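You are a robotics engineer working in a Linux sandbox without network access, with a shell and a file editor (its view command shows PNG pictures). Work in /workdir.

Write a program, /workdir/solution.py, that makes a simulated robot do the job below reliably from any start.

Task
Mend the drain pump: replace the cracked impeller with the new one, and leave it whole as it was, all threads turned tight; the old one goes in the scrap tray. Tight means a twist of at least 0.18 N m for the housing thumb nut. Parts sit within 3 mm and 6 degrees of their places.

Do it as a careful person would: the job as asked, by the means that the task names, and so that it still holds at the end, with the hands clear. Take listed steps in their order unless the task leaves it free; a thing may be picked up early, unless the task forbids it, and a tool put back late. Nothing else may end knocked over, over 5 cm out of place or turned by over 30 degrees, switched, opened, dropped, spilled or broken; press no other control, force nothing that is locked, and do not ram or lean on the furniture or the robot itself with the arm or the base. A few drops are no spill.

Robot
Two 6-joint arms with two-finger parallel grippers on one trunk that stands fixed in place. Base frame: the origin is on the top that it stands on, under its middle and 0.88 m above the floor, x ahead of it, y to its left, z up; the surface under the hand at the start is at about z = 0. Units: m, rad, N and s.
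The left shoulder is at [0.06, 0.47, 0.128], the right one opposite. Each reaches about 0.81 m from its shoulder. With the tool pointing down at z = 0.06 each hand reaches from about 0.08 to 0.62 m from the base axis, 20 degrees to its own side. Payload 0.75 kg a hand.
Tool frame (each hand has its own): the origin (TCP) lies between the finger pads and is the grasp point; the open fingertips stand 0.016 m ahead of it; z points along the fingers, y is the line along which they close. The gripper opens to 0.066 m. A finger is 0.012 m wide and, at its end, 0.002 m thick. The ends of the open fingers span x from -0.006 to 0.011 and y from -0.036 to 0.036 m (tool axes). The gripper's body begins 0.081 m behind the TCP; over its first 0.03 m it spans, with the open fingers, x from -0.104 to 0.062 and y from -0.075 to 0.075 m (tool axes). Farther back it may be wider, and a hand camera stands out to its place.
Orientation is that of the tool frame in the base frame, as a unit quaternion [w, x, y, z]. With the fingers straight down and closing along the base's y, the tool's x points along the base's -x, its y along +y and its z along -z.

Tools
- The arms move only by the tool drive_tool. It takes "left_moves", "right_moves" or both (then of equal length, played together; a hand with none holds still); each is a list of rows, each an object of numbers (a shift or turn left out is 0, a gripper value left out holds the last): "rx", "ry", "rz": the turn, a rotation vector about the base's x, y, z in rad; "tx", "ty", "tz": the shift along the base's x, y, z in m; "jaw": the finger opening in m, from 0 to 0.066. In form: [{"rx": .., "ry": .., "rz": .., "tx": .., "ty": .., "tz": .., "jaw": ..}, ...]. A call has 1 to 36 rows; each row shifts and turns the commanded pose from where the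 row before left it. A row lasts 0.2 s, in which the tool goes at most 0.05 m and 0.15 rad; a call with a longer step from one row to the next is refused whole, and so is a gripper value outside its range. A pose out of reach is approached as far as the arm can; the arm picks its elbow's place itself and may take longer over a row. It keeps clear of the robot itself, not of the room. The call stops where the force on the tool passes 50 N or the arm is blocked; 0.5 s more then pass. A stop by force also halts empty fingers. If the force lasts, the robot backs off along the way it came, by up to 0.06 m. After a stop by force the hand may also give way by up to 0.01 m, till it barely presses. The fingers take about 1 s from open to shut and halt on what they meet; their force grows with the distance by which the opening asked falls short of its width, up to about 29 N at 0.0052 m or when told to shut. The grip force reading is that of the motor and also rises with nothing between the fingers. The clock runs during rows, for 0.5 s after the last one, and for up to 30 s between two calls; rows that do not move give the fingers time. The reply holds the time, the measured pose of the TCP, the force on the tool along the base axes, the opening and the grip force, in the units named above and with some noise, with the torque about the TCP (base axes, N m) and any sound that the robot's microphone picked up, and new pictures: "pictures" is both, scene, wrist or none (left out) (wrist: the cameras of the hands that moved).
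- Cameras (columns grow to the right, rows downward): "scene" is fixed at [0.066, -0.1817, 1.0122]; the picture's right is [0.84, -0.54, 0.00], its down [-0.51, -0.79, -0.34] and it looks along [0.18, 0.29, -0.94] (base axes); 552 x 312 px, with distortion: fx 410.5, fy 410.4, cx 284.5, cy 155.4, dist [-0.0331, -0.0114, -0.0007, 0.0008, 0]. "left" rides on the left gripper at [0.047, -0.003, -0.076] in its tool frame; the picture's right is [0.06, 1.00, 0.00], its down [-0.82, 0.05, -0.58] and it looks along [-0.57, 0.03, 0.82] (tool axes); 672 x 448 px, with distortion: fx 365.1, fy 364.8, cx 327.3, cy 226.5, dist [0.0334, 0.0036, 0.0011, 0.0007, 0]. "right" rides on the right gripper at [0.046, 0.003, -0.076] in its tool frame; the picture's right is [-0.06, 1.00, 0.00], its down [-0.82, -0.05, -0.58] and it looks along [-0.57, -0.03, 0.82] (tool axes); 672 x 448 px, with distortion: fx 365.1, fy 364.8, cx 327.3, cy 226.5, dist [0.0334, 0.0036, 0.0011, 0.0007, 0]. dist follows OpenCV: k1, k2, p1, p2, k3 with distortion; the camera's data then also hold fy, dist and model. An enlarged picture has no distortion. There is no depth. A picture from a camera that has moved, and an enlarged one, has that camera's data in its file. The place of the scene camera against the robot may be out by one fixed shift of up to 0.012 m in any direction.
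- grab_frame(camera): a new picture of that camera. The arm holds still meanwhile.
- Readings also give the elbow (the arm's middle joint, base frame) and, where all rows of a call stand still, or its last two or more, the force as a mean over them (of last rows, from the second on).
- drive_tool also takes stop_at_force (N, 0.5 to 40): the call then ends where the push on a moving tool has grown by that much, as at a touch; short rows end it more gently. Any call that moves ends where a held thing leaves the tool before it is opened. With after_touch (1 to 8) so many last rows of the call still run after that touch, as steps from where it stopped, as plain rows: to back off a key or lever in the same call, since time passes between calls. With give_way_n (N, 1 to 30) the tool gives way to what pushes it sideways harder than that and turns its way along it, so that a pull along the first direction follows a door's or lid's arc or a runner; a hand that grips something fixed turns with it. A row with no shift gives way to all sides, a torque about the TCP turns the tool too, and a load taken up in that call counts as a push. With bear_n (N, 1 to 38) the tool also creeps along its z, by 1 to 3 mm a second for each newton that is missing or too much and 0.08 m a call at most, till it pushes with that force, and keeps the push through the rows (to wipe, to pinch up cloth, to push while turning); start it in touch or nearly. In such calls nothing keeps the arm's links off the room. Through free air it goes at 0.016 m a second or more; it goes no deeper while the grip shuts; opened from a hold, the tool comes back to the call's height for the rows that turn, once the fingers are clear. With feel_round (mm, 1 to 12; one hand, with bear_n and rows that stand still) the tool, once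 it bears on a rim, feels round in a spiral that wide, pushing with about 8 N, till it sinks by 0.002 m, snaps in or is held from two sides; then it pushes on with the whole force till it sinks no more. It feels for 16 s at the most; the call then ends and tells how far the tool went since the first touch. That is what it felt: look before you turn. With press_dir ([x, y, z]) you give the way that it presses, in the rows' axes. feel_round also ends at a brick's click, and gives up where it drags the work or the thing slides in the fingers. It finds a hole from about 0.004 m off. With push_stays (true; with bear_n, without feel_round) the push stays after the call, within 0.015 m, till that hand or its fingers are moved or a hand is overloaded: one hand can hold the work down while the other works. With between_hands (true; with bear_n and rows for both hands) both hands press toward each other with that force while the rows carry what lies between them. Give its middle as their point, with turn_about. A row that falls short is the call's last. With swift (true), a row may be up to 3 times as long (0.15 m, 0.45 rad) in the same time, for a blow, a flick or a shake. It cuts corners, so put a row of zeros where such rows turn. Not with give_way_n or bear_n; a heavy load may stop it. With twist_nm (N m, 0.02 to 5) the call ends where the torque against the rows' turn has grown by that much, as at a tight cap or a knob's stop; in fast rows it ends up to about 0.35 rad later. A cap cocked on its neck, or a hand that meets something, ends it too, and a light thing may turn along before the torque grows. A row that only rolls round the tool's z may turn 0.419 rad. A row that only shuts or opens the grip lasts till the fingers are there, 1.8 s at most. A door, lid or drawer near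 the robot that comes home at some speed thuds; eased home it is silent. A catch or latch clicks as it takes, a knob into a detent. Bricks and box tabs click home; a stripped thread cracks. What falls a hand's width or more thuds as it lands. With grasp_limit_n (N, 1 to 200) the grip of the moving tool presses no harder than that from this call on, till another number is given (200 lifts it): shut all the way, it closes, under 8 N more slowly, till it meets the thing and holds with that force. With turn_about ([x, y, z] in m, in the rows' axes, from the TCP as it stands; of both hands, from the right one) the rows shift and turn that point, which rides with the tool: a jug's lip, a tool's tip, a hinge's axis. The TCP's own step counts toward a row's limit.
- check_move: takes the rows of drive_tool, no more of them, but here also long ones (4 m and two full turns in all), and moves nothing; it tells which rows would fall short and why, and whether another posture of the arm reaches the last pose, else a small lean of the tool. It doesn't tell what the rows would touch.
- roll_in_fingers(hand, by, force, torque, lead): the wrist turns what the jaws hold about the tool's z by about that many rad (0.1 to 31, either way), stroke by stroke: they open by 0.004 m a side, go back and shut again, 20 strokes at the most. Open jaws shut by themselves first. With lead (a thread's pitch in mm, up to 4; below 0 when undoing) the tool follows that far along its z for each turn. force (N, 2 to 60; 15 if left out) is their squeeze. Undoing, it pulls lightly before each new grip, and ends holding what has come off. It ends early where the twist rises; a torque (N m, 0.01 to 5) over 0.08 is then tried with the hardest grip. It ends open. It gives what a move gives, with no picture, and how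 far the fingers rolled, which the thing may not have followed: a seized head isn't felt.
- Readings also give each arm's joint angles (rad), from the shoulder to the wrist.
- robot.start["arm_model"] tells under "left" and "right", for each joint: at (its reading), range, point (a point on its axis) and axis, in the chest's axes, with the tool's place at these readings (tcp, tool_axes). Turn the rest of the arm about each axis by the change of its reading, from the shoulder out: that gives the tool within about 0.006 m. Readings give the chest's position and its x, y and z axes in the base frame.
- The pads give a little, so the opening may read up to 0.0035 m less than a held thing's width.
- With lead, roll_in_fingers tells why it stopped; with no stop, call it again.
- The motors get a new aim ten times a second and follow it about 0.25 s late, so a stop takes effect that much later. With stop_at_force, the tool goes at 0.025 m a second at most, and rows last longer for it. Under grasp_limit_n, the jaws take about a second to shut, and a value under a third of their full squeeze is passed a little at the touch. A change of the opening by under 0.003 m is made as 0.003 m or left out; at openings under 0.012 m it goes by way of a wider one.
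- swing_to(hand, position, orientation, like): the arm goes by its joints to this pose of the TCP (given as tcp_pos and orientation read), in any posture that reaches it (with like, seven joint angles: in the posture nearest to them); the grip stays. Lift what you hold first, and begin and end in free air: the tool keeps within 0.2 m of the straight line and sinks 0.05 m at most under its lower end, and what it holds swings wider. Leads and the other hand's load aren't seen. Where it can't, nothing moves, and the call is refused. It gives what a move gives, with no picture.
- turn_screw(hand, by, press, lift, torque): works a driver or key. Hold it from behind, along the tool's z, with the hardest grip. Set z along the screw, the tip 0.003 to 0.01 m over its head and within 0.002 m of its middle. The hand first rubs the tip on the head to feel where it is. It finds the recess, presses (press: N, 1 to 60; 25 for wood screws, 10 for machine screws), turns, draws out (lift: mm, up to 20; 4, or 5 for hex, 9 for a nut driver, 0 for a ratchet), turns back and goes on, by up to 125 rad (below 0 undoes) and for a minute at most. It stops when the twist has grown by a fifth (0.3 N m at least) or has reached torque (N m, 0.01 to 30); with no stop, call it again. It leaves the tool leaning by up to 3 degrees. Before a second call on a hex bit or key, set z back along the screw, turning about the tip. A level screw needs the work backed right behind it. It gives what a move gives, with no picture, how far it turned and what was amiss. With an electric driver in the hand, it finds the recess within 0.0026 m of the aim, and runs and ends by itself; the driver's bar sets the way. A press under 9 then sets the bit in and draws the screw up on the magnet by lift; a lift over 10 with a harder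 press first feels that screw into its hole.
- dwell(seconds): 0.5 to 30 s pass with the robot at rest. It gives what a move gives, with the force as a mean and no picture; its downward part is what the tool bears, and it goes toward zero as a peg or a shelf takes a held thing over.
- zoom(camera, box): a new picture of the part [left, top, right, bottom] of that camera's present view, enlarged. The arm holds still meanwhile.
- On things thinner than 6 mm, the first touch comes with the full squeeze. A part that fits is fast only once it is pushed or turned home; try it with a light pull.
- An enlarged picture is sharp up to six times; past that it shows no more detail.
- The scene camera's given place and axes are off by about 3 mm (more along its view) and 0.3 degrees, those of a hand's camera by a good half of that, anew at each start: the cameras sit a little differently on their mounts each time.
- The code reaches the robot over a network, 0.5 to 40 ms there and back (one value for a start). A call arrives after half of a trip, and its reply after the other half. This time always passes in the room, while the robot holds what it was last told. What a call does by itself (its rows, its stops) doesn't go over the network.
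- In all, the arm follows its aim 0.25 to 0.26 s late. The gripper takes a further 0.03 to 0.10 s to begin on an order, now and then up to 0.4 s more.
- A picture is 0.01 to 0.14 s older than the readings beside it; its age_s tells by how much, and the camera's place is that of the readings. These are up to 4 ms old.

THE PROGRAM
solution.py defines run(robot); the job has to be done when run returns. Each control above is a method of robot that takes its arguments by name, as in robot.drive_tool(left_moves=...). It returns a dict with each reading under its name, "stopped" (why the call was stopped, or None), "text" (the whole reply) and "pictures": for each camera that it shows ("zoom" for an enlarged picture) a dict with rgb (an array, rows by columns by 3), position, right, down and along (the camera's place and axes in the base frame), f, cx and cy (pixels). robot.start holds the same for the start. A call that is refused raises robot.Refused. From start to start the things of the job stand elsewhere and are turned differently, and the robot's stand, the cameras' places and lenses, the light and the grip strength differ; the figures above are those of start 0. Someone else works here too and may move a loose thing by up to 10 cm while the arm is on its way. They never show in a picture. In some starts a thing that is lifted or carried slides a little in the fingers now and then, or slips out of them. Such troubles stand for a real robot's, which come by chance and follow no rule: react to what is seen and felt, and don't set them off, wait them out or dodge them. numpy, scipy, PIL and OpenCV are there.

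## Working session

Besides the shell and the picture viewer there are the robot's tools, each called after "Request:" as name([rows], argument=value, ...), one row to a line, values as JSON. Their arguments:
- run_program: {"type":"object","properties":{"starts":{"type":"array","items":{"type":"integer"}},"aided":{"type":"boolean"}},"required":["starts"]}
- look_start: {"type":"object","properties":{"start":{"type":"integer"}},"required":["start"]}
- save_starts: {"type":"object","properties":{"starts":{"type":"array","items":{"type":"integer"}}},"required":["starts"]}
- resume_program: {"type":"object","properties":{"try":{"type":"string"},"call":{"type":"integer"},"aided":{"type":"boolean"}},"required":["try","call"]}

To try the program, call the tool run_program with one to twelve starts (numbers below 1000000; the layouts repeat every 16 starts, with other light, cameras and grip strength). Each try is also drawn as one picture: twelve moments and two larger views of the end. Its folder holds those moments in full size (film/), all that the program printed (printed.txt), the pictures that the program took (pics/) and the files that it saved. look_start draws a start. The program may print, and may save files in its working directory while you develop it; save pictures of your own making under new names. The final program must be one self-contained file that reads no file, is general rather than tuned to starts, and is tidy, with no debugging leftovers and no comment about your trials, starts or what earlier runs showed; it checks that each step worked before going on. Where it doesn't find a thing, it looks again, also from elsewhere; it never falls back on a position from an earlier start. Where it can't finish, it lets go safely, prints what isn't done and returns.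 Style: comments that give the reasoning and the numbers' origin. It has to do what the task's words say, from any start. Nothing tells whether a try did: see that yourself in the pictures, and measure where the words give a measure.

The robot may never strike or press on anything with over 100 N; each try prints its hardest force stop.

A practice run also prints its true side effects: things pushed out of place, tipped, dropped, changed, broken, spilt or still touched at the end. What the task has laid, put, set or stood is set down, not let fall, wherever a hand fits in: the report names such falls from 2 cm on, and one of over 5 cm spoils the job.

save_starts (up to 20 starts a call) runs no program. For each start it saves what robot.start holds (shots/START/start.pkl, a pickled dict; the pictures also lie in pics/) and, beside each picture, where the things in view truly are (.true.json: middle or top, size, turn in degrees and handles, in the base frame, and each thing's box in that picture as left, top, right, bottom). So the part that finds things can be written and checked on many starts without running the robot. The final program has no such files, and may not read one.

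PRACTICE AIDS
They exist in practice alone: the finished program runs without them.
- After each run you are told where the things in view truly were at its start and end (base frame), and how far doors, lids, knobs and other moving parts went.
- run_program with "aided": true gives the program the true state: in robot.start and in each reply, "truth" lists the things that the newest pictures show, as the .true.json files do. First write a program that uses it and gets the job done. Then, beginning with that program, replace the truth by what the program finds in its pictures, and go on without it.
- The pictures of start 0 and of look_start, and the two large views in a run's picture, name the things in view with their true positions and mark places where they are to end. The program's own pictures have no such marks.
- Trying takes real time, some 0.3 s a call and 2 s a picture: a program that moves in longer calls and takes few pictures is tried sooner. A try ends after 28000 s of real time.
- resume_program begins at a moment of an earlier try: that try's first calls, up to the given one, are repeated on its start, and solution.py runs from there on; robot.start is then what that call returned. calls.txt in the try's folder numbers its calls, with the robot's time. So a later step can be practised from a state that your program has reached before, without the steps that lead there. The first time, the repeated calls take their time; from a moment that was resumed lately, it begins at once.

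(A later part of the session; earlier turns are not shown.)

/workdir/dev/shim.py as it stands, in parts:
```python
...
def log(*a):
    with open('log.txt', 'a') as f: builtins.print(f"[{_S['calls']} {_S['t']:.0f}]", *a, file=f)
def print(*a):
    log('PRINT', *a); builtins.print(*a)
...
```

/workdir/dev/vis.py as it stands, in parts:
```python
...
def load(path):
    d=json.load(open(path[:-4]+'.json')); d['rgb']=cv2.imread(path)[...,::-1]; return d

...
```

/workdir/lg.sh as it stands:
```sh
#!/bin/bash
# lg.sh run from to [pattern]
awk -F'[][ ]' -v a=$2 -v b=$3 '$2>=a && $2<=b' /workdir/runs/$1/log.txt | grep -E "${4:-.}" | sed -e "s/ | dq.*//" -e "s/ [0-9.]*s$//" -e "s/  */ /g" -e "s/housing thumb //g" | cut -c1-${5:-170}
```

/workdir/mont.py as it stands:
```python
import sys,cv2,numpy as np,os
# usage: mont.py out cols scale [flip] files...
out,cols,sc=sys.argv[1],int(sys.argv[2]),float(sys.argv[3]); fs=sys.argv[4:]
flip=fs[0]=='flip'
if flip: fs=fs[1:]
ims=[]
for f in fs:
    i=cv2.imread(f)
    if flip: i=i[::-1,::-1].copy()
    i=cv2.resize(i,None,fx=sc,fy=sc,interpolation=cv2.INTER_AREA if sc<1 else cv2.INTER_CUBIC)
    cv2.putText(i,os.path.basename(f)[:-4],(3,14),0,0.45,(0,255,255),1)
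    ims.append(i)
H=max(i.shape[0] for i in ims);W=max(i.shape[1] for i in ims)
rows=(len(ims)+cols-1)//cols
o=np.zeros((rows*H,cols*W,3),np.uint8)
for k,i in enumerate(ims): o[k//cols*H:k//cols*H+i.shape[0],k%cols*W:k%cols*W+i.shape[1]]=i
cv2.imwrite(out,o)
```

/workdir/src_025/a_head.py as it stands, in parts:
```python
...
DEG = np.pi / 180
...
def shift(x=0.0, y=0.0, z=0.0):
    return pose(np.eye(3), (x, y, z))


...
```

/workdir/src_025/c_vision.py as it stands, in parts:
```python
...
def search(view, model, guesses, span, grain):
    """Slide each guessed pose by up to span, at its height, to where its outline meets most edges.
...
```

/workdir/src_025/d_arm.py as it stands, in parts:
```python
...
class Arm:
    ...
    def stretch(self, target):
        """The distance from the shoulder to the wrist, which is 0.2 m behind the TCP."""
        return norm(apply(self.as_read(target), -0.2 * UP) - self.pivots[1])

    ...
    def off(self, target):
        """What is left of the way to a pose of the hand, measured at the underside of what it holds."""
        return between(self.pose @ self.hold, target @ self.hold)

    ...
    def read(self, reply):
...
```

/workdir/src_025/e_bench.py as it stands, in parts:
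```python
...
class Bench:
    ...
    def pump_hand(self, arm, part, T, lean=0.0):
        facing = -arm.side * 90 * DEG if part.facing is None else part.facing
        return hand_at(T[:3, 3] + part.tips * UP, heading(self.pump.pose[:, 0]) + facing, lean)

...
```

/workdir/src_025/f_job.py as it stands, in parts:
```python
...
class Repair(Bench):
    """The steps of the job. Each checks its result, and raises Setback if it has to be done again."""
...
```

View /tmp/m.png

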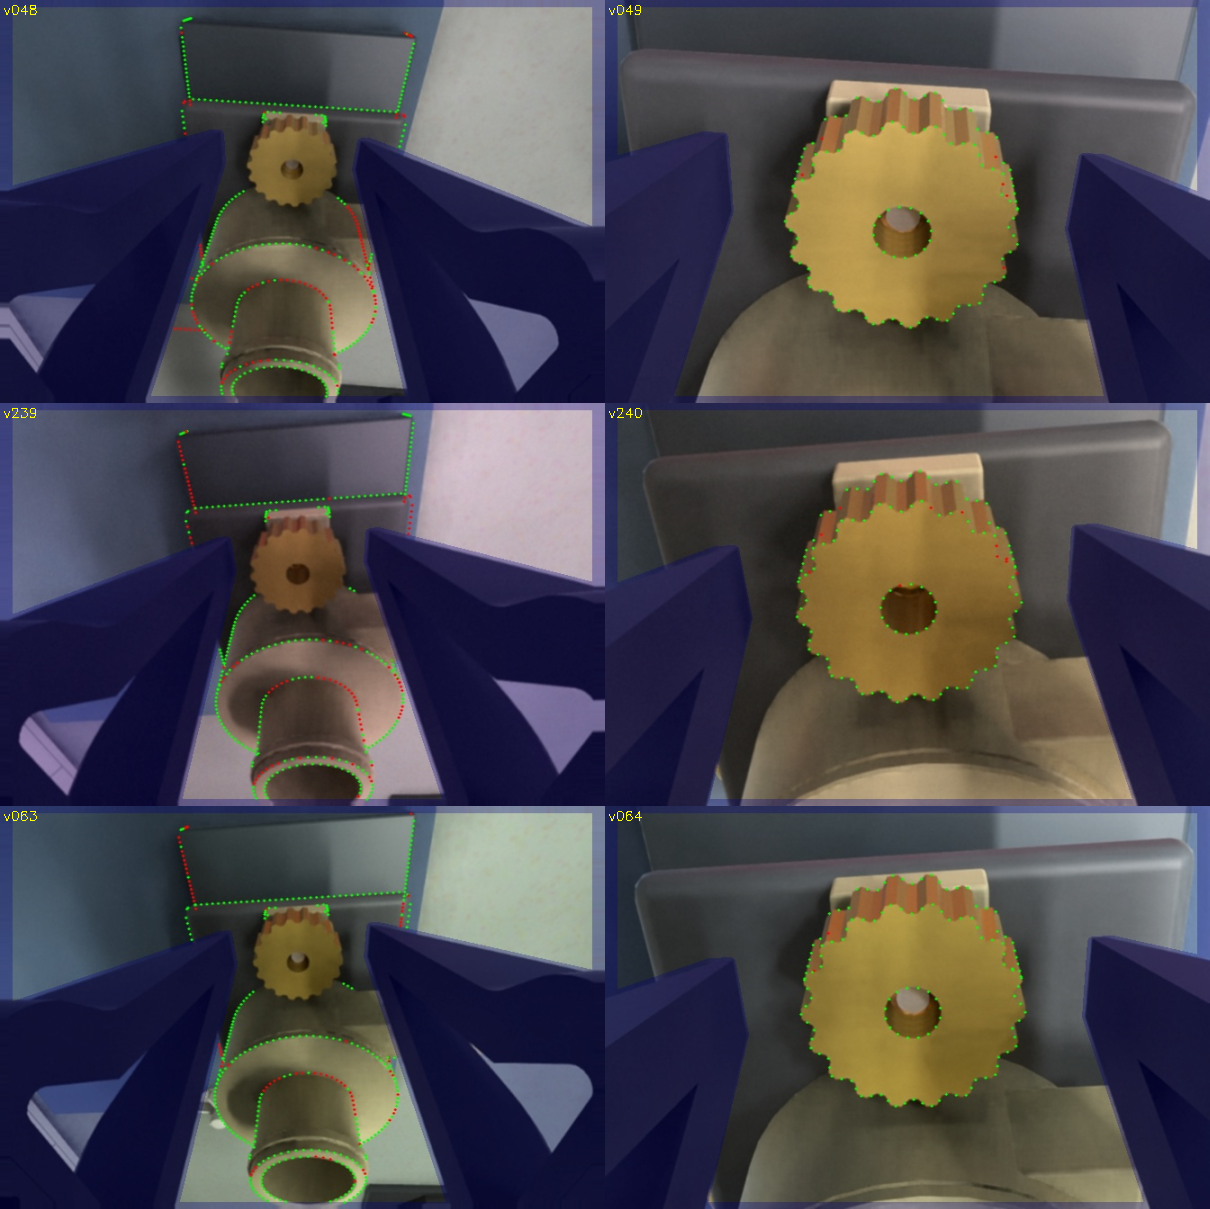

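```bash
cd /workdir && cat > /tmp/g3.py <<'E'
import pickle,numpy as np
np.set_printoptions(suppress=True,precision=1)
data=pickle.load(open('/tmp/gapset.pkl','rb'))
L=lambda d,n: pickle.load(open(f"/workdir/runs/{d['run']}/v{n:03d}.pkl",'rb'))
E=[];D=[]
for d in data:
    z0=min(e['z'] for e in data if e['s']==d['s'])
    e=(d['T'][2,3]-d['seat'][2,3])*1e3-(d['z']-z0)*1e3
    m=(np.array(L(d,d['nn'])['pic']['position'])-L(d,d['pn'])['pic']['position'])*1e3
    E.append(e);D.append(m)
    if abs(e-0.4)>1.15 or abs(m).max()>0.8: print(d['run'],d['nn'],round(e,1),m,round(e+m[2],1))
E=np.array(E);D=np.array(D);print(E.std(),(E+D[:,2]).std())
E
python3 /tmp/g3.py; sed -n 140,150p runs/025_start27/calls.txt | cut -c1-300
```

```text
025_start10 26 -0.9 [ 0.5 -0.4  0.9] 0.0
025_start10 79 1.3 [ 0.1  0.  -1.2] 0.1
025_start16 348 0.7 [ 0.4  0.3 -0.9] -0.2
025_start16 412 -1.6 [-0.1  0.2  0.7] -0.9
025_start16 428 0.5 [ 0.1  0.1 -0.8] -0.3
025_start16 466 -1.7 [0.1 0.2 1.1] -0.6
025_start17 236 1.3 [ 0.3 -0.2 -1.3] 0.0
025_start19 49 2.8 [-0.2  0.2 -2.2] 0.6
025_start22 240 -2.8 [0.  0.1 1.7] -1.1
025_start27 64 -2.5 [0.1 0.1 1.6] -0.9
025_start27 206 -0.9 [0. 0. 0.] -0.9
025_start27 209 -0.8 [0. 0. 0.] -0.8
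025_start27 212 -0.8 [0. 0. 0.] -0.8
025_start27 272 2.1 [ 0.2 -0.4 -0.5] 1.6
025_start28 254 1.7 [ 0.   0.  -1.3] 0.4
025_start29 179 1.5 [ 0.2  0.1 -1.2] 0.3
025_start29 182 -1.2 [0. 0. 0.] -1.2
025_start29 185 -1.0 [0. 0. 0.] -1.0
025_start29 188 -0.8 [0. 0. 0.] -0.8
025_start30 229 1.9 [ 0.4 -0.2 -1.3] 0.6
025_start31 58 -1.9 [ 0.  -0.3  1.5] -0.4
025_start31 185 -1.4 [0.1 0.3 1. ] -0.4
0.5094894499946117 0.4296259050016953
140 337.4 s grab_frame
141 338.7 s drive_tool
142 338.8 s grab_frame
143 340.1 s drive_tool
144 340.1 s grab_frame
145 340.5 s grab_frame
146 341.8 s drive_tool
147 341.8 s grab_frame
148 342.2 s zoom
149 355.5 s drive_tool
150 363.5 s drive_tool
```

```bash
cd /workdir && cat > /tmp/g4.py <<'E'
import pickle,numpy as np,re,collections
np.set_printoptions(suppress=True,precision=1)
R=collections.defaultdict(list)
for s in (10,16,17,19,20,21,22,27,28,29,30,31):
    run=f'/workdir/runs/025_start{s}'
    calls=[l.split() for l in open(run+'/calls.txt') if l[0].isdigit()]
    gos={int(re.match(r'\[(\d+)',l)[1]):l for l in open(run+'/log.txt') if '   go ' in l}
    n=2;prev=None
    for c in calls:
        t=float(c[1])
        if c[3] in('grab_frame','zoom'):
            n+=1; p=np.array(pickle.load(open(f'{run}/v{n:03d}.pkl','rb'))['pic']['position'])*1e3
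            if prev is not None:
                k+=1; g=gos.get(lastc,''); m=re.search(r'go (\w) (\[[\d, ]+\] )?',g)
                R[(k,)+((m[1],m[2]) if m else ('-','-'))].append(np.linalg.norm(p-prev))
                if np.linalg.norm(p-prev)>0.6 and s in (19,22,27,31): print(s,n,k,round(tp-t0,1),round(t-t0,1),p-prev,re.sub(' +',' ',g)[:210].strip())
            prev=p;tp=t
        else: prev=None;k=0;t0=t;lastc=int(c[0])
for k in sorted(R,key=str):
    a=np.array(R[k])
    if len(a)>10: print(k,len(a),(a>0.25).sum(),(a>0.6).sum(),a.max().round(1))
E
python3 /tmp/g4.py
```

```text
19 16 1 0.0 0.9 [ 0.4  0.4 -0.2] [24 54] go l [-40.2 237. 74.2] [-0.1 -0. -0. ] -> [ 0.3 1.8 -1.4] [-0.2 -0.2 -0.1] F 3.8 w 0.066 | dq [-284.3 -723.1 472.2 -0.4 255.1 -289.7] c-q [-14. -6.8 7.8 -0.9 -13.2 -17.4] leads [ 2.4 4.9 2.1 0.8 -9.3 1.
19 34 1 0.0 1.2 [-0.5  0.2  0.3] [48 80] go r [-137.9 257.5 41.1] [-0.2 0.1 -0.1] -> [ 0.9 -0.9 0.4] [-0.3 0.2 0.2] F -2.9 w 0.066 | dq [ 933.2 442.4 -579.2 -3.4 133.7 934.9] c-q [ -3.9 0.7 -18.6 2.8 -0.9 -3.2] leads [-1.6 -0.3 -1.7 3.6 -5.3 1
19 49 1 0.0 0.4 [-0.2  0.2 -2.2] [72 106] go l [1, 3, 4, 5] [-0.4 -0.9 -1.9] [ 0.6 0.8 -0. ] -> [-0.8 0.4 0.2] [ 0.7 0.8 -0. ] F 0.5 w 0.042 | dq [-0.2 4.3 0. 1. -7. -0.1] c-q [ -0.9 1.7 -16.6 2.8 2.3 -1.6] leads [ 5.2 1.9 -10.1 2.1 1.1 4.1] [
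19 309 1 0.1 0.5 [ 0.  -0.5 -0.7] [774 1348] go l [ -2.1 -1. -25.6] [-0.2 -0. 0. ] -> [ 0.1 -0.2 -0.7] [-0.2 -0. 0. ] F 1.8 w 0.0418 | dq [ 5.7 19.7 58.2 -0.8 -77.7 8.5] c-q [ 2. -1.4 1.4 -1. -13. 0.4] leads [ 2.3 -0.8 -0.8 -0.1 -8.1 0.5] [-10.
19 325 1 0.0 0.5 [-0.7  0.4  0.2] 
22 64 1 0.1 0.4 [0.3 0.6 0.7] [146 317] go r [1, 3, 4, 5] [0.8 1.6 2.3] [-0. 0.5 0.3] -> [-0. 0.4 -1. ] [-0.6 0.9 -0. ] F -1.2 w 0.0419 | dq [ 0.4 -5.6 -1.7 -2.2 -4.8 -5.1] c-q [ -1. -31.1 -16.1 8.4 -5.1 -7.1] leads [ 3. 1.1 -11.3 8.1 -2.1
22 173 1 0.0 0.4 [ 0.5 -0.4 -0.1] 
22 240 1 0.0 0.5 [0.  0.1 1.7] [644 1083] go r [1, 3, 4, 5] [0.6 0.4 2.2] [ 1. -0.3 -0.2] -> [-0.5 -0.3 -1. ] [ 0.4 -0. 0.3] F -0.2 w 0.0416 | dq [-1.4 -7.2 1.3 -0.1 -6.7 7.2] c-q [ -0.9 -28.6 -20.9 4.1 4.4 1.8] leads [ 4.5 -2.1 -11.7 6.7 3.
22 243 1 0.0 0.5 [ 0.4 -0.4  0.2] [650 1104] go r [3, 4, 5] [-0.3 0.5 -1.4] [ 0.5 -0. 1.3] -> [ 0. -0.5 -1.3] [ 0.2 -0.2 0.2] F 0.2 w 0.032 | dq [ -0.4 -0.3 0.6 4.4 -4.6 -20.3] c-q [ -2. -15.8 -20.1 4.6 5.2 -9.1] leads [ 4.5 -2.1 -11.7 5.8 4.2
22 245 1 0.0 0.5 [ 0.6 -0.1  0.1] 
27 64 1 0.0 0.4 [0.1 0.1 1.6] [146 342] go r [1, 3, 4, 5] [-0.1 -0.9 3.1] [-0.4 0.3 0.1] -> [ 0.3 0.8 -0.1] [-0.4 0.3 0.1] F -0.7 w 0.042 | dq [-0.6 -8.5 4. 0. 4.6 0.9] c-q [ 2. -29.5 -18.3 2.1 -2. 0.3] leads [ 4.7 -1.9 -9.6 4.3 -1.9 7.9] [
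27 142 1 0.0 0.3 [-0.5 -0.5 -0.7] [378 767] go l [ 0.4 -1.7 -10.5] [ 0.9 -0.6 -0.4] -> [-0.7 -0.2 1.3] [-0.1 -0.2 -0.1] F 1.4 w 0.0114 | dq [ 6.4 20.5 7.2 -14.3 -16.2 1.5] c-q [ 6.9 -0. -9.8 -1.1 0.5 -0. ] leads [ 5.5 1.6 -9.6 2.3 1.1 -1. ] [ -
27 238 1 0.0 0.5 [ 0.  -0.3 -1. ] [627 1124] go r [ 2.9 -1.3 -43.6] [-0.2 0.3 0.1] -> [-1.3 0.1 6.6] [ 0.6 -0.4 0.1] F 2.1 w 0.0236 | dq [ -10.9 -2.3 172.8 4.9 -152.5 -19.7] c-q [ -6.4 -19.1 -1.8 3.8 -2.5 0.1] leads [ 3.5 -2.8 -3.2 5.4 -1.4 8.
27 272 1 0.0 0.4 [ 0.2 -0.4 -0.5] [699 1197] go r [1, 3, 4, 5] [ 0.1 -1.5 -3.9] [-1. 0.5 -0.1] -> [-0.1 -0.7 -1.2] [-0.7 0.6 -0.1] F 2.7 w 0.0318 | dq [ 0.2 0.9 7.4 -3.1 -5.1 0.5] c-q [ -2.1 4. -24.3 0. 8.4 3.8] leads [ 4.4 2.1 -8.1 2.3 0.8 4.6
31 39 1 0.0 0.5 [ 0.4 -0.7 -0.1] [70 219] go l [3, 4, 5] [-0.3 -1.3 -0.9] [-0. 0.5 -1.4] -> [ 0.5 -0.5 -0.8] [ 0.1 0.4 -0.3] F -0.6 w 0.0322 | dq [ 1. 0.1 0.1 4. -1.4 -20.2] c-q [ -3.2 -5.9 -13.2 1.8 -6.5 -13.3] leads [ 0.7 3.8 -4.1 1.1 -4.6 6
31 58 1 0.0 0.4 [ 0.  -0.3  1.5] [134 333] go l [1, 3, 4, 5] [-0.3 -1.1 3.2] [-0.2 -0. -0.3] -> [-0.6 0.8 0.1] [ 0.7 0.2 -0. ] F -1.5 w 0.0417 | dq [-0.1 -7.3 -0.2 3.3 -8.5 -6.7] c-q [ -0.8 -22.7 -14.2 0.4 -4.5 0.4] leads [ 2.1 -0.8 -3.4 0.3 -
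31 185 1 0.0 0.4 [0.1 0.3 1. ] [495 968] go l [1, 3, 4, 5] [-0.3 -0.9 1.5] [-0.1 -0.4 0.7] -> [1.2 0.1 0.7] [ 0.3 -0.6 0.1] F -2.9 w 0.0315 | dq [ 0.8 -3.1 0.8 8.1 -1.2 9.2] c-q [ -4.1 -16.9 -15.6 -1.6 -4.8 14.7] leads [ 3.1 5.3 -8.7 1.1 -3.
31 190 1 0.1 0.5 [-0.6 -0.1  0. ] [505 1010] go l [3, 4, 5] [-0.4 -1.2 0. ] [ 0.7 -0.9 1.2] -> [-1.1 -0.3 -0.1] [ 0.9 -0.9 -0.1] F -0.5 w 0.0319 | dq [-1.1 0.8 -1.4 1.5 -3.5 21. ] c-q [ -2.2 -6.2 -13.7 4.6 -4.4 11.2] leads [ 3.1 5.3 -8.7 3.6 -3
31 216 1 0.0 0.4 [-0.5 -0.3 -0.3] [596 1110] go l [ -1.2 -1.4 -16.7] [ 0.4 -0.4 0. ] -> [0.5 0.6 0.8] [ 0.1 -0.3 -0.1] F 2.6 w 0.0417 | dq [ 7.9 16. 35.9 -5.1 -47.9 12.9] c-q [ 2.7 -0.5 -7.1 -4.2 -4. 12.1] leads [ 2.3 0.8 -7.3 1.1 -3.5 12.8] [
(1, '-', '-') 208 96 9 0.8
(1, 'l', '[1, 3, 4, 5] ') 143 17 9 2.2
(1, 'l', '[3, 4, 5] ') 135 7 3 0.8
(1, 'l', None) 213 37 13 1.7
(1, 'r', '[1, 3, 4, 5] ') 126 26 13 1.9
(1, 'r', '[3, 4, 5] ') 72 12 4 1.0
(1, 'r', None) 144 26 9 1.5
(2, 'l', None) 44 1 1 0.9
(2, 'r', None) 18 0 0 0.1
```

```bash
cd /workdir && cat > /tmp/tq.py <<'E'
import re,sys,numpy as np,glob
for run in sys.argv[2:]:
    print(run); k=0
    for l in open(f'/workdir/runs/{run}/log.txt'):
        if 'CHECKPOINT' in l and 'fasten' in l: k=0; print('  --')
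        if '## torque' in l:
            k+=1
            if k>int(sys.argv[1]): continue
            a=eval(l[l.index('[(',8):]); tw=np.array([x[0] for x in a])
            print('  ',l.split()[0],l.split()[4],' '.join(f'{100*x:2.0f}' for x in tw))
E
python3 /tmp/tq.py 7 025_start16 025_start21 025_start17 025_start28 025_start29 025_start31 025_start10
```

```text
025_start16
  --
   [643 0.21 10  8  8  8 13 26 35 31 27 29 16 26 16 14 19 26 30 -3
   [665 0.32  6  7  4  6 12 31 32 31 26 26 22 22 19 14 21 25 38 -4
   [685 0.27  5  6  6  6 -2 30 36 31 32 28 26 19 20 17 23 23 33 -15
  --
   [801 0.04  8  3  8  7  1 12  9  8  9  8  9  8 13  7 10 11 10 -8
   [825 0.25 11  6  7  9 13  9 17 15 21 21 27 23 17 13 22 28 33 -12
   [847 0.15  8  8  8  5 -1 22 27 34 30 30 32 21 21 22 18 18 22 -6
   [867 0.12 10  5 10  9 11 15 21 30 29 29 31 27 22 21 17 10 21 -12
   [887 0.24 12 12  9 11 20 15 24 24 30 39 32 31 15 23 25 29 35 -9
   [909 0.1  6 12  5  7 -3 15 18 21 35 37 28 34 24 27 21 17 18 -5
   [931 0.07  7  7  9  9 13 21 16 26 32 36 33 31 25 30 22 21 15 -6
025_start21
  --
   [567 0.18  7  5  7  9  5 17 25 30 31 30 27 28 20 18 18 16 25 -7
   [589 0.13  9  7 10  9 -2 13 24 23 28 28 28 29 23 21 16 14 22 -6
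   [611 0.1  7  6  5  7 -7 14 16 29 35 29 29 29 23 19 17 17 16 -5
   [633 0.1  7 11  8  6  4 15 17 24 32 33 29 31 25 19 19 16 18 -9
   [649 0.31 10  5  7  5 17 22 15 20 28 30 38 -6
   [671 0.17  9 10  6  7 -2  8 17 21 25 33 31 31 28 16 15 22 25 -4
   [693 0.04  7  8 10  5  4 18 14 20 28 37 28 29 24 23 18 18 11 -3
  --
   [1857 0.19  6  5  8  8  4 30 27 19 21 19 14 15 29 29 37 31 26 -10
   [1881 0.19  9 10 12  8  7 26 25 25 27 22 19 10 22 26 33 30 29 -8
   [1903 0.25  6  7  5  7  4 36 28 29 28 25 22 15 12 22 19 36 31 -6
   [1925 0.18 17  9  7  9 16 30 33 33 26 28 24 19 16 17 28 35 29 -8
   [1945 0.31  8 12  4  7 17 35 30 30 28 27 24 21 14 13 18 33 39 -8
   [1969 0.34  9 11  6  9 19 29 36 30 28 24 22 22 14 14 20 24 43 -7
025_start17
  --
   [664 0.25 10 12  7 11 -3 31 32 34 24 30 21 15 22 29 37 40 35 -5
   [674 0.35  7  6 11  8  1 36 43  7
   [688 0.32  9  9  8  8  3 38 41  7
  --
   [830 0.31  8 11 10  6  6 33 26 30 25 25 18 31 38 37 40 -5
   [850 0.24  7  7  5 11 20 34 29 29 23 23 16 26 32 32 34 32 32 -10
   [870 0.26  6  8 10  8  6 32 30 32 26 23 20 14 29 34 36 33 34 -8
   [892 0.26 11 11  6  9 23 31 34 28 32 26 21 21 26 30 38 40 35 -8
   [912 0.21  9 10  8 12  6 37 36 33 33 30 22 20 25 35 38 36 31 -12
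   [933 0.31 11  6  8 11 10 39 38 35 37 29 28 27 20 30 36 40 -2
   [942 0.34  6  9  8 11  1 42 10
025_start28
  --
   [587 0.58  5  8 10  7  7 66  5
   [596 0.53  6  7  5  7 12 59 10
  --
   [711 0.5 10  7 11  9 13 59  9
   [724 0.51  9 11 15  9  9 62  7
025_start29
  --
   [552 0.34  6  6  9  7 -3 20 20 16 26 33 38 37 41 -10
   [571 0.38  7  8  8  6 -3 38 38 30 27 25 20 26 32 45 -2
  --
   [698 0.4  6 10  9  7  3 39 35 36 30 22 16 26 39 48 -7
   [707 0.37  9  8  4  4 13 43  9
025_start31
  --
   [524 0.35 10  8  7 10 -4 23 31 38 33 30 30 28 18 31 36 44 -7
   [537 0.36  6  9  4  9  2 43  4
  --
   [663 0.33  8  5  7  8 10 17 19 24 31 33 37 40 -8
   [674 0.32  7  8  7  8 20 40  5
025_start10
  --
   [719 0.53 -9 -10 -8 -4  4  2 45 10
   [729 0.51 -7 -5 -6 -7 -11 -7 45  9
  --
```

```bash
cd /workdir && cat > /tmp/tq2.py <<'E'
import re,sys,numpy as np,glob
for f in sorted(glob.glob('/workdir/runs/025_*/log.txt')):
    A=[]
    def fl():
        if A:
            a=np.array(A); p=np.polyfit(a[:,1],a[:,0],1); print(f[14:25],len(a),'Nm/deg %.3f zero at %.2f deg, rms %.3f'%(p[0],-p[1]/p[0],np.std(a[:,0]-np.polyval(p,a[:,1]))))
        A.clear()
    for l in open(f):
        if 'CHECKPOINT' in l: fl()
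        if '## torque' in l: A+=eval(l[l.index('[(',8):])
E
python3 /tmp/tq2.py; grep "## torque" runs/025_start10/log.txt | cut -c1-300;  grep "## torque" runs/025_start21/log.txt | head -2 | cut -c1-400; ./lg.sh 025_start21 540 720 "## gap" 200 | cut -c1-150
```

```text
025_start10 16 Nm/deg -0.255 zero at 0.75 deg, rms 0.088
025_start16 54 Nm/deg -0.231 zero at 0.16 deg, rms 0.051
025_start16 825 Nm/deg 0.156 zero at -1.17 deg, rms 0.091
025_start17 34 Nm/deg -0.328 zero at -0.48 deg, rms 0.059
025_start17 112 Nm/deg -0.253 zero at -0.20 deg, rms 0.083
025_start19 16 Nm/deg -0.210 zero at -0.16 deg, rms 0.051
025_start19 22 Nm/deg -0.283 zero at -0.07 deg, rms 0.063
025_start21 939 Nm/deg -0.120 zero at 1.74 deg, rms 0.091
025_start21 108 Nm/deg 0.223 zero at -0.27 deg, rms 0.068
025_start22 17 Nm/deg -0.271 zero at -0.15 deg, rms 0.055
025_start22 24 Nm/deg 0.275 zero at -0.17 deg, rms 0.077
025_start27 17 Nm/deg -0.294 zero at -0.02 deg, rms 0.065
025_start27 14 Nm/deg 0.370 zero at 0.21 deg, rms 0.057
025_start28 14 Nm/deg -0.516 zero at -0.37 deg, rms 0.063
025_start28 14 Nm/deg 0.390 zero at 0.09 deg, rms 0.086
025_start29 29 Nm/deg -0.377 zero at -0.05 deg, rms 0.059
025_start29 22 Nm/deg 0.310 zero at -0.13 deg, rms 0.058
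025_start30 23 Nm/deg -0.321 zero at -0.39 deg, rms 0.075
025_start30 19 Nm/deg 0.424 zero at 0.09 deg, rms 0.058
025_start31 24 Nm/deg -0.303 zero at 0.29 deg, rms 0.074
025_start31 20 Nm/deg -0.329 zero at 0.31 deg, rms 0.077
[719 1291] ## torque 0.53 [(-0.09, 0.7), (-0.1, 0.7), (-0.08, 0.7), (-0.04, 0.7), (0.04, 0.8), (0.02, 0.8), (0.45, -0.6), (0.1, 0.0)]
[729 1300] ## torque 0.51 [(-0.07, 1.3), (-0.05, 1.3), (-0.06, 1.3), (-0.07, 1.3), (-0.11, 0.9), (-0.07, 0.9), (0.45, -0.4), (0.09, 0.0)]
[567 1023] ## torque 0.18 [(0.07, 0.0), (0.05, 0.0), (0.07, 0.0), (0.09, 0.0), (0.05, 0.1), (0.17, -0.3), (0.25, -0.7), (0.3, -0.5), (0.31, -0.9), (0.3, -0.5), (0.27, -0.6), (0.28, -0.5), (0.2, -0.4), (0.18, -0.2), (0.18, -0.3), (0.16, 0.1), (0.25, -0.4), (-0.07, 0.6)]
[589 1041] ## torque 0.13 [(0.09, 0.0), (0.07, 0.0), (0.1, 0.0), (0.09, 0.0), (-0.02, 0.1), (0.13, -0.3), (0.24, -0.5), (0.23, -0.9), (0.28, -0.7), (0.28, -0.4), (0.28, -0.6), (0.29, -0.5), (0.23, -0.4), (0.21, -0.7), (0.16, -0.5), (0.14, -0.1), (0.22, -0.5), (-0.06, 0.7)]
[543 985] ## gap left thumb nut 0.56 [('nut', [0.276, 0.057, 0.101], 145.0, 0), ('nut', [0.383, -0.287, 0.0], 72.0, 0)]
[549 1007] ## gap left thumb nut 0.68 [('nut', [0.276, 0.057, 0.101], 145.0, 0), ('nut', [0.383, -0.287, 0.0], 72.0, 0)]
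[571 1024] ## gap left thumb nut 0.69 [('nut', [0.276, 0.057, 0.101], 144.0, 0), ('nut', [0.383, -0.287, 0.0], 72.0, 0)]
[593 1042] ## gap left thumb nut 0.89 [('nut', [0.276, 0.057, 0.101], 143.0, 0), ('nut', [0.383, -0.287, 0.0], 72.0, 0)]
[615 1060] ## gap left thumb nut 0.74 [('nut', [0.276, 0.057, 0.101], 142.0, 0), ('nut', [0.383, -0.287, 0.0], 72.0, 0)]
[637 1078] ## gap left thumb nut 0.32 [('nut', [0.276, 0.057, 0.101], 141.0, 0), ('nut', [0.383, -0.287, 0.0], 72.0, 0)]
[653 1091] ## gap left thumb nut 0.32 [('nut', [0.276, 0.057, 0.101], 141.0, 0), ('nut', [0.383, -0.287, 0.0], 72.0, 0)]
[675 1110] ## gap left thumb nut 0.43 [('nut', [0.277, 0.057, 0.101], 140.0, 0), ('nut', [0.383, -0.287, 0.0], 72.0, 0)]
[697 1128] ## gap left thumb nut 0.36 [('nut', [0.277, 0.057, 0.101], 140.0, 0), ('nut', [0.383, -0.287, 0.0], 72.0, 0)]
[717 1144] ## gap left thumb nut 0.28 [('nut', [0.277, 0.057, 0.101], 139.0, 0), ('nut', [0.383, -0.287, 0.0], 72.0, 0)]
```

```bash
cd /workdir && cat > /tmp/tq3.py <<'E'
import pickle,numpy as np,itertools
data=pickle.load(open('/tmp/gapset.pkl','rb'))
for (s,step),g in itertools.groupby(data,key=lambda d:(d['s'],d['step'])):
    if step<7: continue
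    out=[]
    for d in list(g)[6:]:
        t=pickle.load(open(f"/workdir/runs/{d['run']}/v{d['pn']:03d}.pkl",'rb'))['truth']
        m=[x for x in t if 'motor' in x['name']][0]
        out.append(f"{(d['yaw']-m['yaw']+180)%360-180:.0f}/{m['yaw']:.0f}")
    print(s,step,' '.join(out if len(out)<14 else out[:10]+out[10::5]))
E
python3 /tmp/tq3.py
```

```text
10 7 141/-90 -96/-90 24/-90 157/-90 156/-90 154/-90 152/-90 150/-90
16 7 -108/-90 -61/-90 -88/-90 -88/-90 -89/-90 -90/-90 -91/-90
16 8 170/-90 -126/-90 -162/-90 178/-90 175/-90 174/-90 173/-90 172/-90 171/-90 170/-90 169/-90 165/-90 161/-90 159/-91 157/-91 155/-91 153/-91 151/-91 150/-91
17 7 -101/-94 -20/-94 -26/-94 -28/-94 -29/-94
17 8 175/-94 -102/-94 -107/-94 -108/-94 -109/-94 -111/-94 -113/-94 -114/-94 -116/-94 -117/-94 -117/-94
19 7 -9/-86 112/-86 -123/-86 -33/-86 -33/-86 -33/-86
19 8 -131/-86 -76/-86 -106/-86 -109/-86 -111/-86 -111/-86
21 7 -152/-92 -109/-92 -123/-92 -123/-92 -124/-92 -125/-92 -126/-92 -127/-92 -127/-92 -128/-92 -128/-92 -132/-92 -135/-92 -137/-92 -140/-92 -142/-92 -143/-92 -144/-93 -145/-93 -147/-93
21 8 86/-93 -138/-93 -144/-93 -146/-93 -147/-93 -148/-93 -149/-93 -150/-93
22 7 -128/-87 -77/-87 -86/-87 -87/-87
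22 8 165/-87 -162/-87 -82/-87 -88/-87 -88/-87
27 7 -83/-86 -39/-86 -49/-86 -50/-86
27 8 121/-86 -150/-86 -151/-86 -152/-86 -152/-86 -152/-86
28 7 -60/-94 -4/-94 -16/-94 -17/-94 -18/-94 -18/-94
28 8 41/-94 166/-94 165/-94 163/-94
29 7 -92/-95 -37/-95 -49/-95 -51/-95
29 8 -109/-95 -40/-95 -46/-95 -49/-95 -51/-95 -51/-95
30 7 -7/-93 43/-93 35/-94 33/-94
30 8 115/-94 -123/-94 -123/-94 -125/-94 -126/-94 -127/-94
31 7 -138/-88 -76/-88 -87/-88 -87/-88
31 8 -86/-88 -33/-88 -47/-88 -47/-88
```

```bash
cd /workdir && ./lg.sh 025_start10 490 510 "fit|err|##" 100; ./lg.sh 025_start10 560 602 "fit|##" 100; ./lg.sh 025_start21 402 446 "fit|##" 100
```

```text
[490 858] fit v188 housing 0.88 [ 390.5 -307.1 2.3] yaw 2.5 tilt 1.0 
[492 859] fit v189 housing 0.89 [ 390.5 -307. 2.1] yaw 2.5 tilt 1.1 
[493 861] ## grip housing 0.0304
[498 867] fit v190 housing 0.88 [ 390.8 -310.6 20.5] yaw 3.0 tilt 0.5 
[498 867] ## hold housing [-11.9 0.3 -57.3] yaw -18.0 tilt 13.4
[502 874] fit v191 pump 0.88 [222.7 51. 93.2] yaw 0.9 tilt 0.0 level
[502 874] err r [-8.8 -2.7 0.8] [ 4.8 -0. 1.6]
[504 876] fit v192 pump 0.79 [223.2 51.9 93.2] yaw 1.5 tilt 0.0 level
[504 876] err r [-9. -2.9 0.8] [ 4.8 -0.1 1.7]
[505 876] fit v193 housing 0.91 [220.6 50.7 125.3] yaw 1.4 tilt 0.4 
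[505 876] ## hold housing [-11.9 0.2 -57.2] yaw -18.1 tilt 13.3
[506 876] fit v194 pump 0.78 [223. 51.8 93.2] yaw 1.5 tilt 0.0 level
[506 876] err r [-9. -3. 0.8] [ 4.8 -0.2 1.7]
[508 878] fit v195 pump 0.00 [223. 51.7 93.2] yaw 1.5 tilt 0.0 level
[561 956] fit v208 housing 0.91 [ 297.8 -308.2 23.6] yaw -0.2 tilt 0.5 
[561 956] ## hold housing [ 6.5 0.2 -55.7] yaw -15.9 tilt 14.9
[566 967] fit v209 pump 0.74 [225. 53.6 93.2] yaw -179.1 tilt 0.0 level
[568 968] fit v210 pump 0.77 [221.6 52.1 93.2] yaw -179.7 tilt 0.0 level
[570 970] fit v211 pump 0.90 [221.8 52.1 93.2] yaw -179.9 tilt 0.0 level
[571 970] fit v212 housing 0.85 [220.7 51.8 127.8] yaw -179.7 tilt 1.4 
[571 970] ## hold housing [ 6.4 0.2 -55.6] yaw -15.8 tilt 14.9
[572 970] fit v213 pump 0.90 [221.5 52.2 93.2] yaw -179.9 tilt 0.0 level
[574 972] fit v214 pump 0.91 [221.4 52.6 93.2] yaw -179.7 tilt 0.0 level
[576 974] fit v215 pump 0.70 [221.4 51.9 93.2] yaw -179.9 tilt 0.0 level
[578 975] fit v216 pump 0.77 [221.4 52.2 93.2] yaw -179.8 tilt 0.0 level
[580 977] fit v217 pump 0.67 [221.5 52.2 93.2] yaw 180.0 tilt 0.0 level
[582 978] fit v218 pump 0.72 [221.5 52.1 93.2] yaw -179.8 tilt 0.0 level
[584 980] fit v219 pump 0.65 [221.5 52.1 93.2] yaw -179.9 tilt 0.0 level
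[586 981] fit v220 pump 0.61 [221.8 52.6 93.2] yaw 179.9 tilt 0.0 level
[588 983] fit v221 pump 0.71 [221.2 52. 93.2] yaw -179.8 tilt 0.0 level
[589 984] ## lower False [0.9 2. 1.5] [ 0.6 0.1 -0. ] 2.9
[590 984] fit v222 housing 0.85 [220.6 50.2 102.7] yaw -179.9 tilt 0.6 
[590 984] ## hold housing [ 6.3 0.1 -55.6] yaw -15.8 tilt 14.7
[591 984] fit v223 pump 0.81 [221.6 52. 93.2] yaw -179.7 tilt 0.0 level
[596 991] ## lower True [ 0.1 2.4 -4.9] [-0.3 0.8 0. ] 14.0
[598 992] fit v224 housing 0.88 [221.3 50.6 94.1] yaw 179.9 tilt 1.7 
[598 992] ## hold housing [ 6.1 -0.8 -55.5] yaw -16.0 tilt 14.6
[599 992] fit v225 pump 0.69 [221.1 52.2 93.2] yaw -179.7 tilt 0.0 level
[602 996] ## CHECKPOINT 7 fasten left thumb nut
[602 996] ## plan left thumb nut left [307. 329. 20.] yaw -28 lean 1 | [222. 8. 123.] yaw 90 lean 0 
[403 733] fit v141 housing 0.88 [446.3 354.4 19.2] yaw -2.2 tilt 0.1 
[403 733] ## hold housing [ -4. 0.2 -58.1] yaw -18.3 tilt 0.4
[407 740] fit v142 pump 0.89 [274. 7.1 85.4] yaw -1.8 tilt 0.0 level
[409 742] fit v143 pump 0.91 [274. 7.5 85.4] yaw -2.0 tilt 0.0 level
[410 742] fit v144 housing 0.93 [273.2 8.9 118.2] yaw -1.8 tilt 0.2 
[410 742] ## hold housing [ -4. 0.2 -58. ] yaw -18.3 tilt 0.4
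[411 742] fit v145 pump 0.90 [274.1 7.5 85.4] yaw -1.9 tilt 0.0 level
[413 744] fit v146 pump 0.89 [274.1 7.5 85.4] yaw -1.9 tilt 0.0 level
[415 745] fit v147 pump 0.88 [274.3 7.3 85.4] yaw -1.8 tilt 0.0 level
[417 746] fit v148 pump 0.89 [274.1 7.6 85.4] yaw -1.8 tilt 0.0 level
[419 748] fit v149 pump 0.90 [274.3 7.8 85.4] yaw -1.8 tilt 0.0 level
[421 749] fit v150 pump 0.88 [273.9 7.4 85.4] yaw -1.9 tilt 0.0 level
[423 750] fit v151 pump 0.88 [273.9 7.8 85.4] yaw -1.9 tilt 0.0 level
[425 751] fit v152 pump 0.86 [274.3 7.6 85.4] yaw -1.8 tilt 0.0 level
[427 752] fit v153 pump 0.89 [274.2 7.7 85.4] yaw -1.8 tilt 0.0 level
[432 758] ## lower False [-0.4 -0.1 0.9] [-0.6 -0.1 0. ] -0.4
[433 758] fit v154 housing 0.92 [274.5 7.7 95.5] yaw -1.8 tilt 0.7 
[433 758] ## hold housing [ -4. 0.2 -58. ] yaw -18.2 tilt 0.4
[434 758] fit v155 pump 0.87 [274.2 7.6 85.4] yaw -1.9 tilt 0.0 level
[440 766] ## lower True [ 0.1 0.3 -4.3] [ 0.4 0. -0.1] 9.1
[442 767] fit v156 housing 0.92 [273.8 8.6 85.9] yaw -1.4 tilt 0.3 
[442 767] ## hold housing [ -3.7 0.4 -58. ] yaw -18.0 tilt 0.4
[443 767] fit v157 pump 0.82 [274.2 8. 85.4] yaw -1.7 tilt 0.0 level
[446 770] ## CHECKPOINT 7 fasten left thumb nut
[446 770] ## plan left thumb nut left [345. 293. 14.] yaw -32 lean 0 | [276. 52. 115.] yaw -92 lean 
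```

```bash
cd /workdir && python3 mont.py /tmp/m.png 2 0.9 runs/025_start10/v194.jpg runs/025_start10/v195.jpg runs/025_start21/v145.jpg runs/025_start21/v153.jpg; cat > /tmp/r.py <<'E'
exec(open('/workdir/dev/off.py').read())
class R: start=pickle.load(open('/workdir/shots/5/start.pkl','rb'))
job=Repair(R)
for x,y in ((.278,.002),(.29,-.01),(.30,-.03),(.25,-.05),(.25,-.1),(.35,0)):
    job.pump.pose=shift(x,y,.094)
    print(x,y,[(a.name[0],l,round(a.stretch(shift(z=.04)@job.pump_hand(a,job.housing,job.pump.pose,l*DEG)),3)) for a in job.arms for l in (-15,-7,0,15)])
E
python3 /tmp/r.py | sed 's/np.float64//g'
```

```text
0.278 0.002 [('l', -15, (0.574)), ('l', -7, (0.577)), ('l', 0, (0.58)), ('l', 15, (0.586)), ('r', -15, (0.55)), ('r', -7, (0.569)), ('r', 0, (0.585)), ('r', 15, (0.617))]
0.29 -0.01 [('l', -15, (0.587)), ('l', -7, (0.591)), ('l', 0, (0.595)), ('l', 15, (0.601)), ('r', -15, (0.544)), ('r', -7, (0.563)), ('r', 0, (0.58)), ('r', 15, (0.613))]
0.3 -0.03 [('l', -15, (0.607)), ('l', -7, (0.611)), ('l', 0, (0.615)), ('l', 15, (0.621)), ('r', -15, (0.531)), ('r', -7, (0.551)), ('r', 0, (0.569)), ('r', 15, (0.603))]
0.25 -0.05 [('l', -15, (0.611)), ('l', -7, (0.613)), ('l', 0, (0.614)), ('l', 15, (0.615)), ('r', -15, (0.499)), ('r', -7, (0.518)), ('r', 0, (0.533)), ('r', 15, (0.564))]
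0.25 -0.1 [('l', -15, (0.655)), ('l', -7, (0.656)), ('l', 0, (0.656)), ('l', 15, (0.656)), ('r', -15, (0.459)), ('r', -7, (0.479)), ('r', 0, (0.495)), ('r', 15, (0.526))]
0.35 0 [('l', -15, (0.6)), ('l', -7, (0.607)), ('l', 0, (0.613)), ('l', 15, (0.624)), ('r', -15, (0.574)), ('r', -7, (0.596)), ('r', 0, (0.614)), ('r', 15, (0.651))]
```

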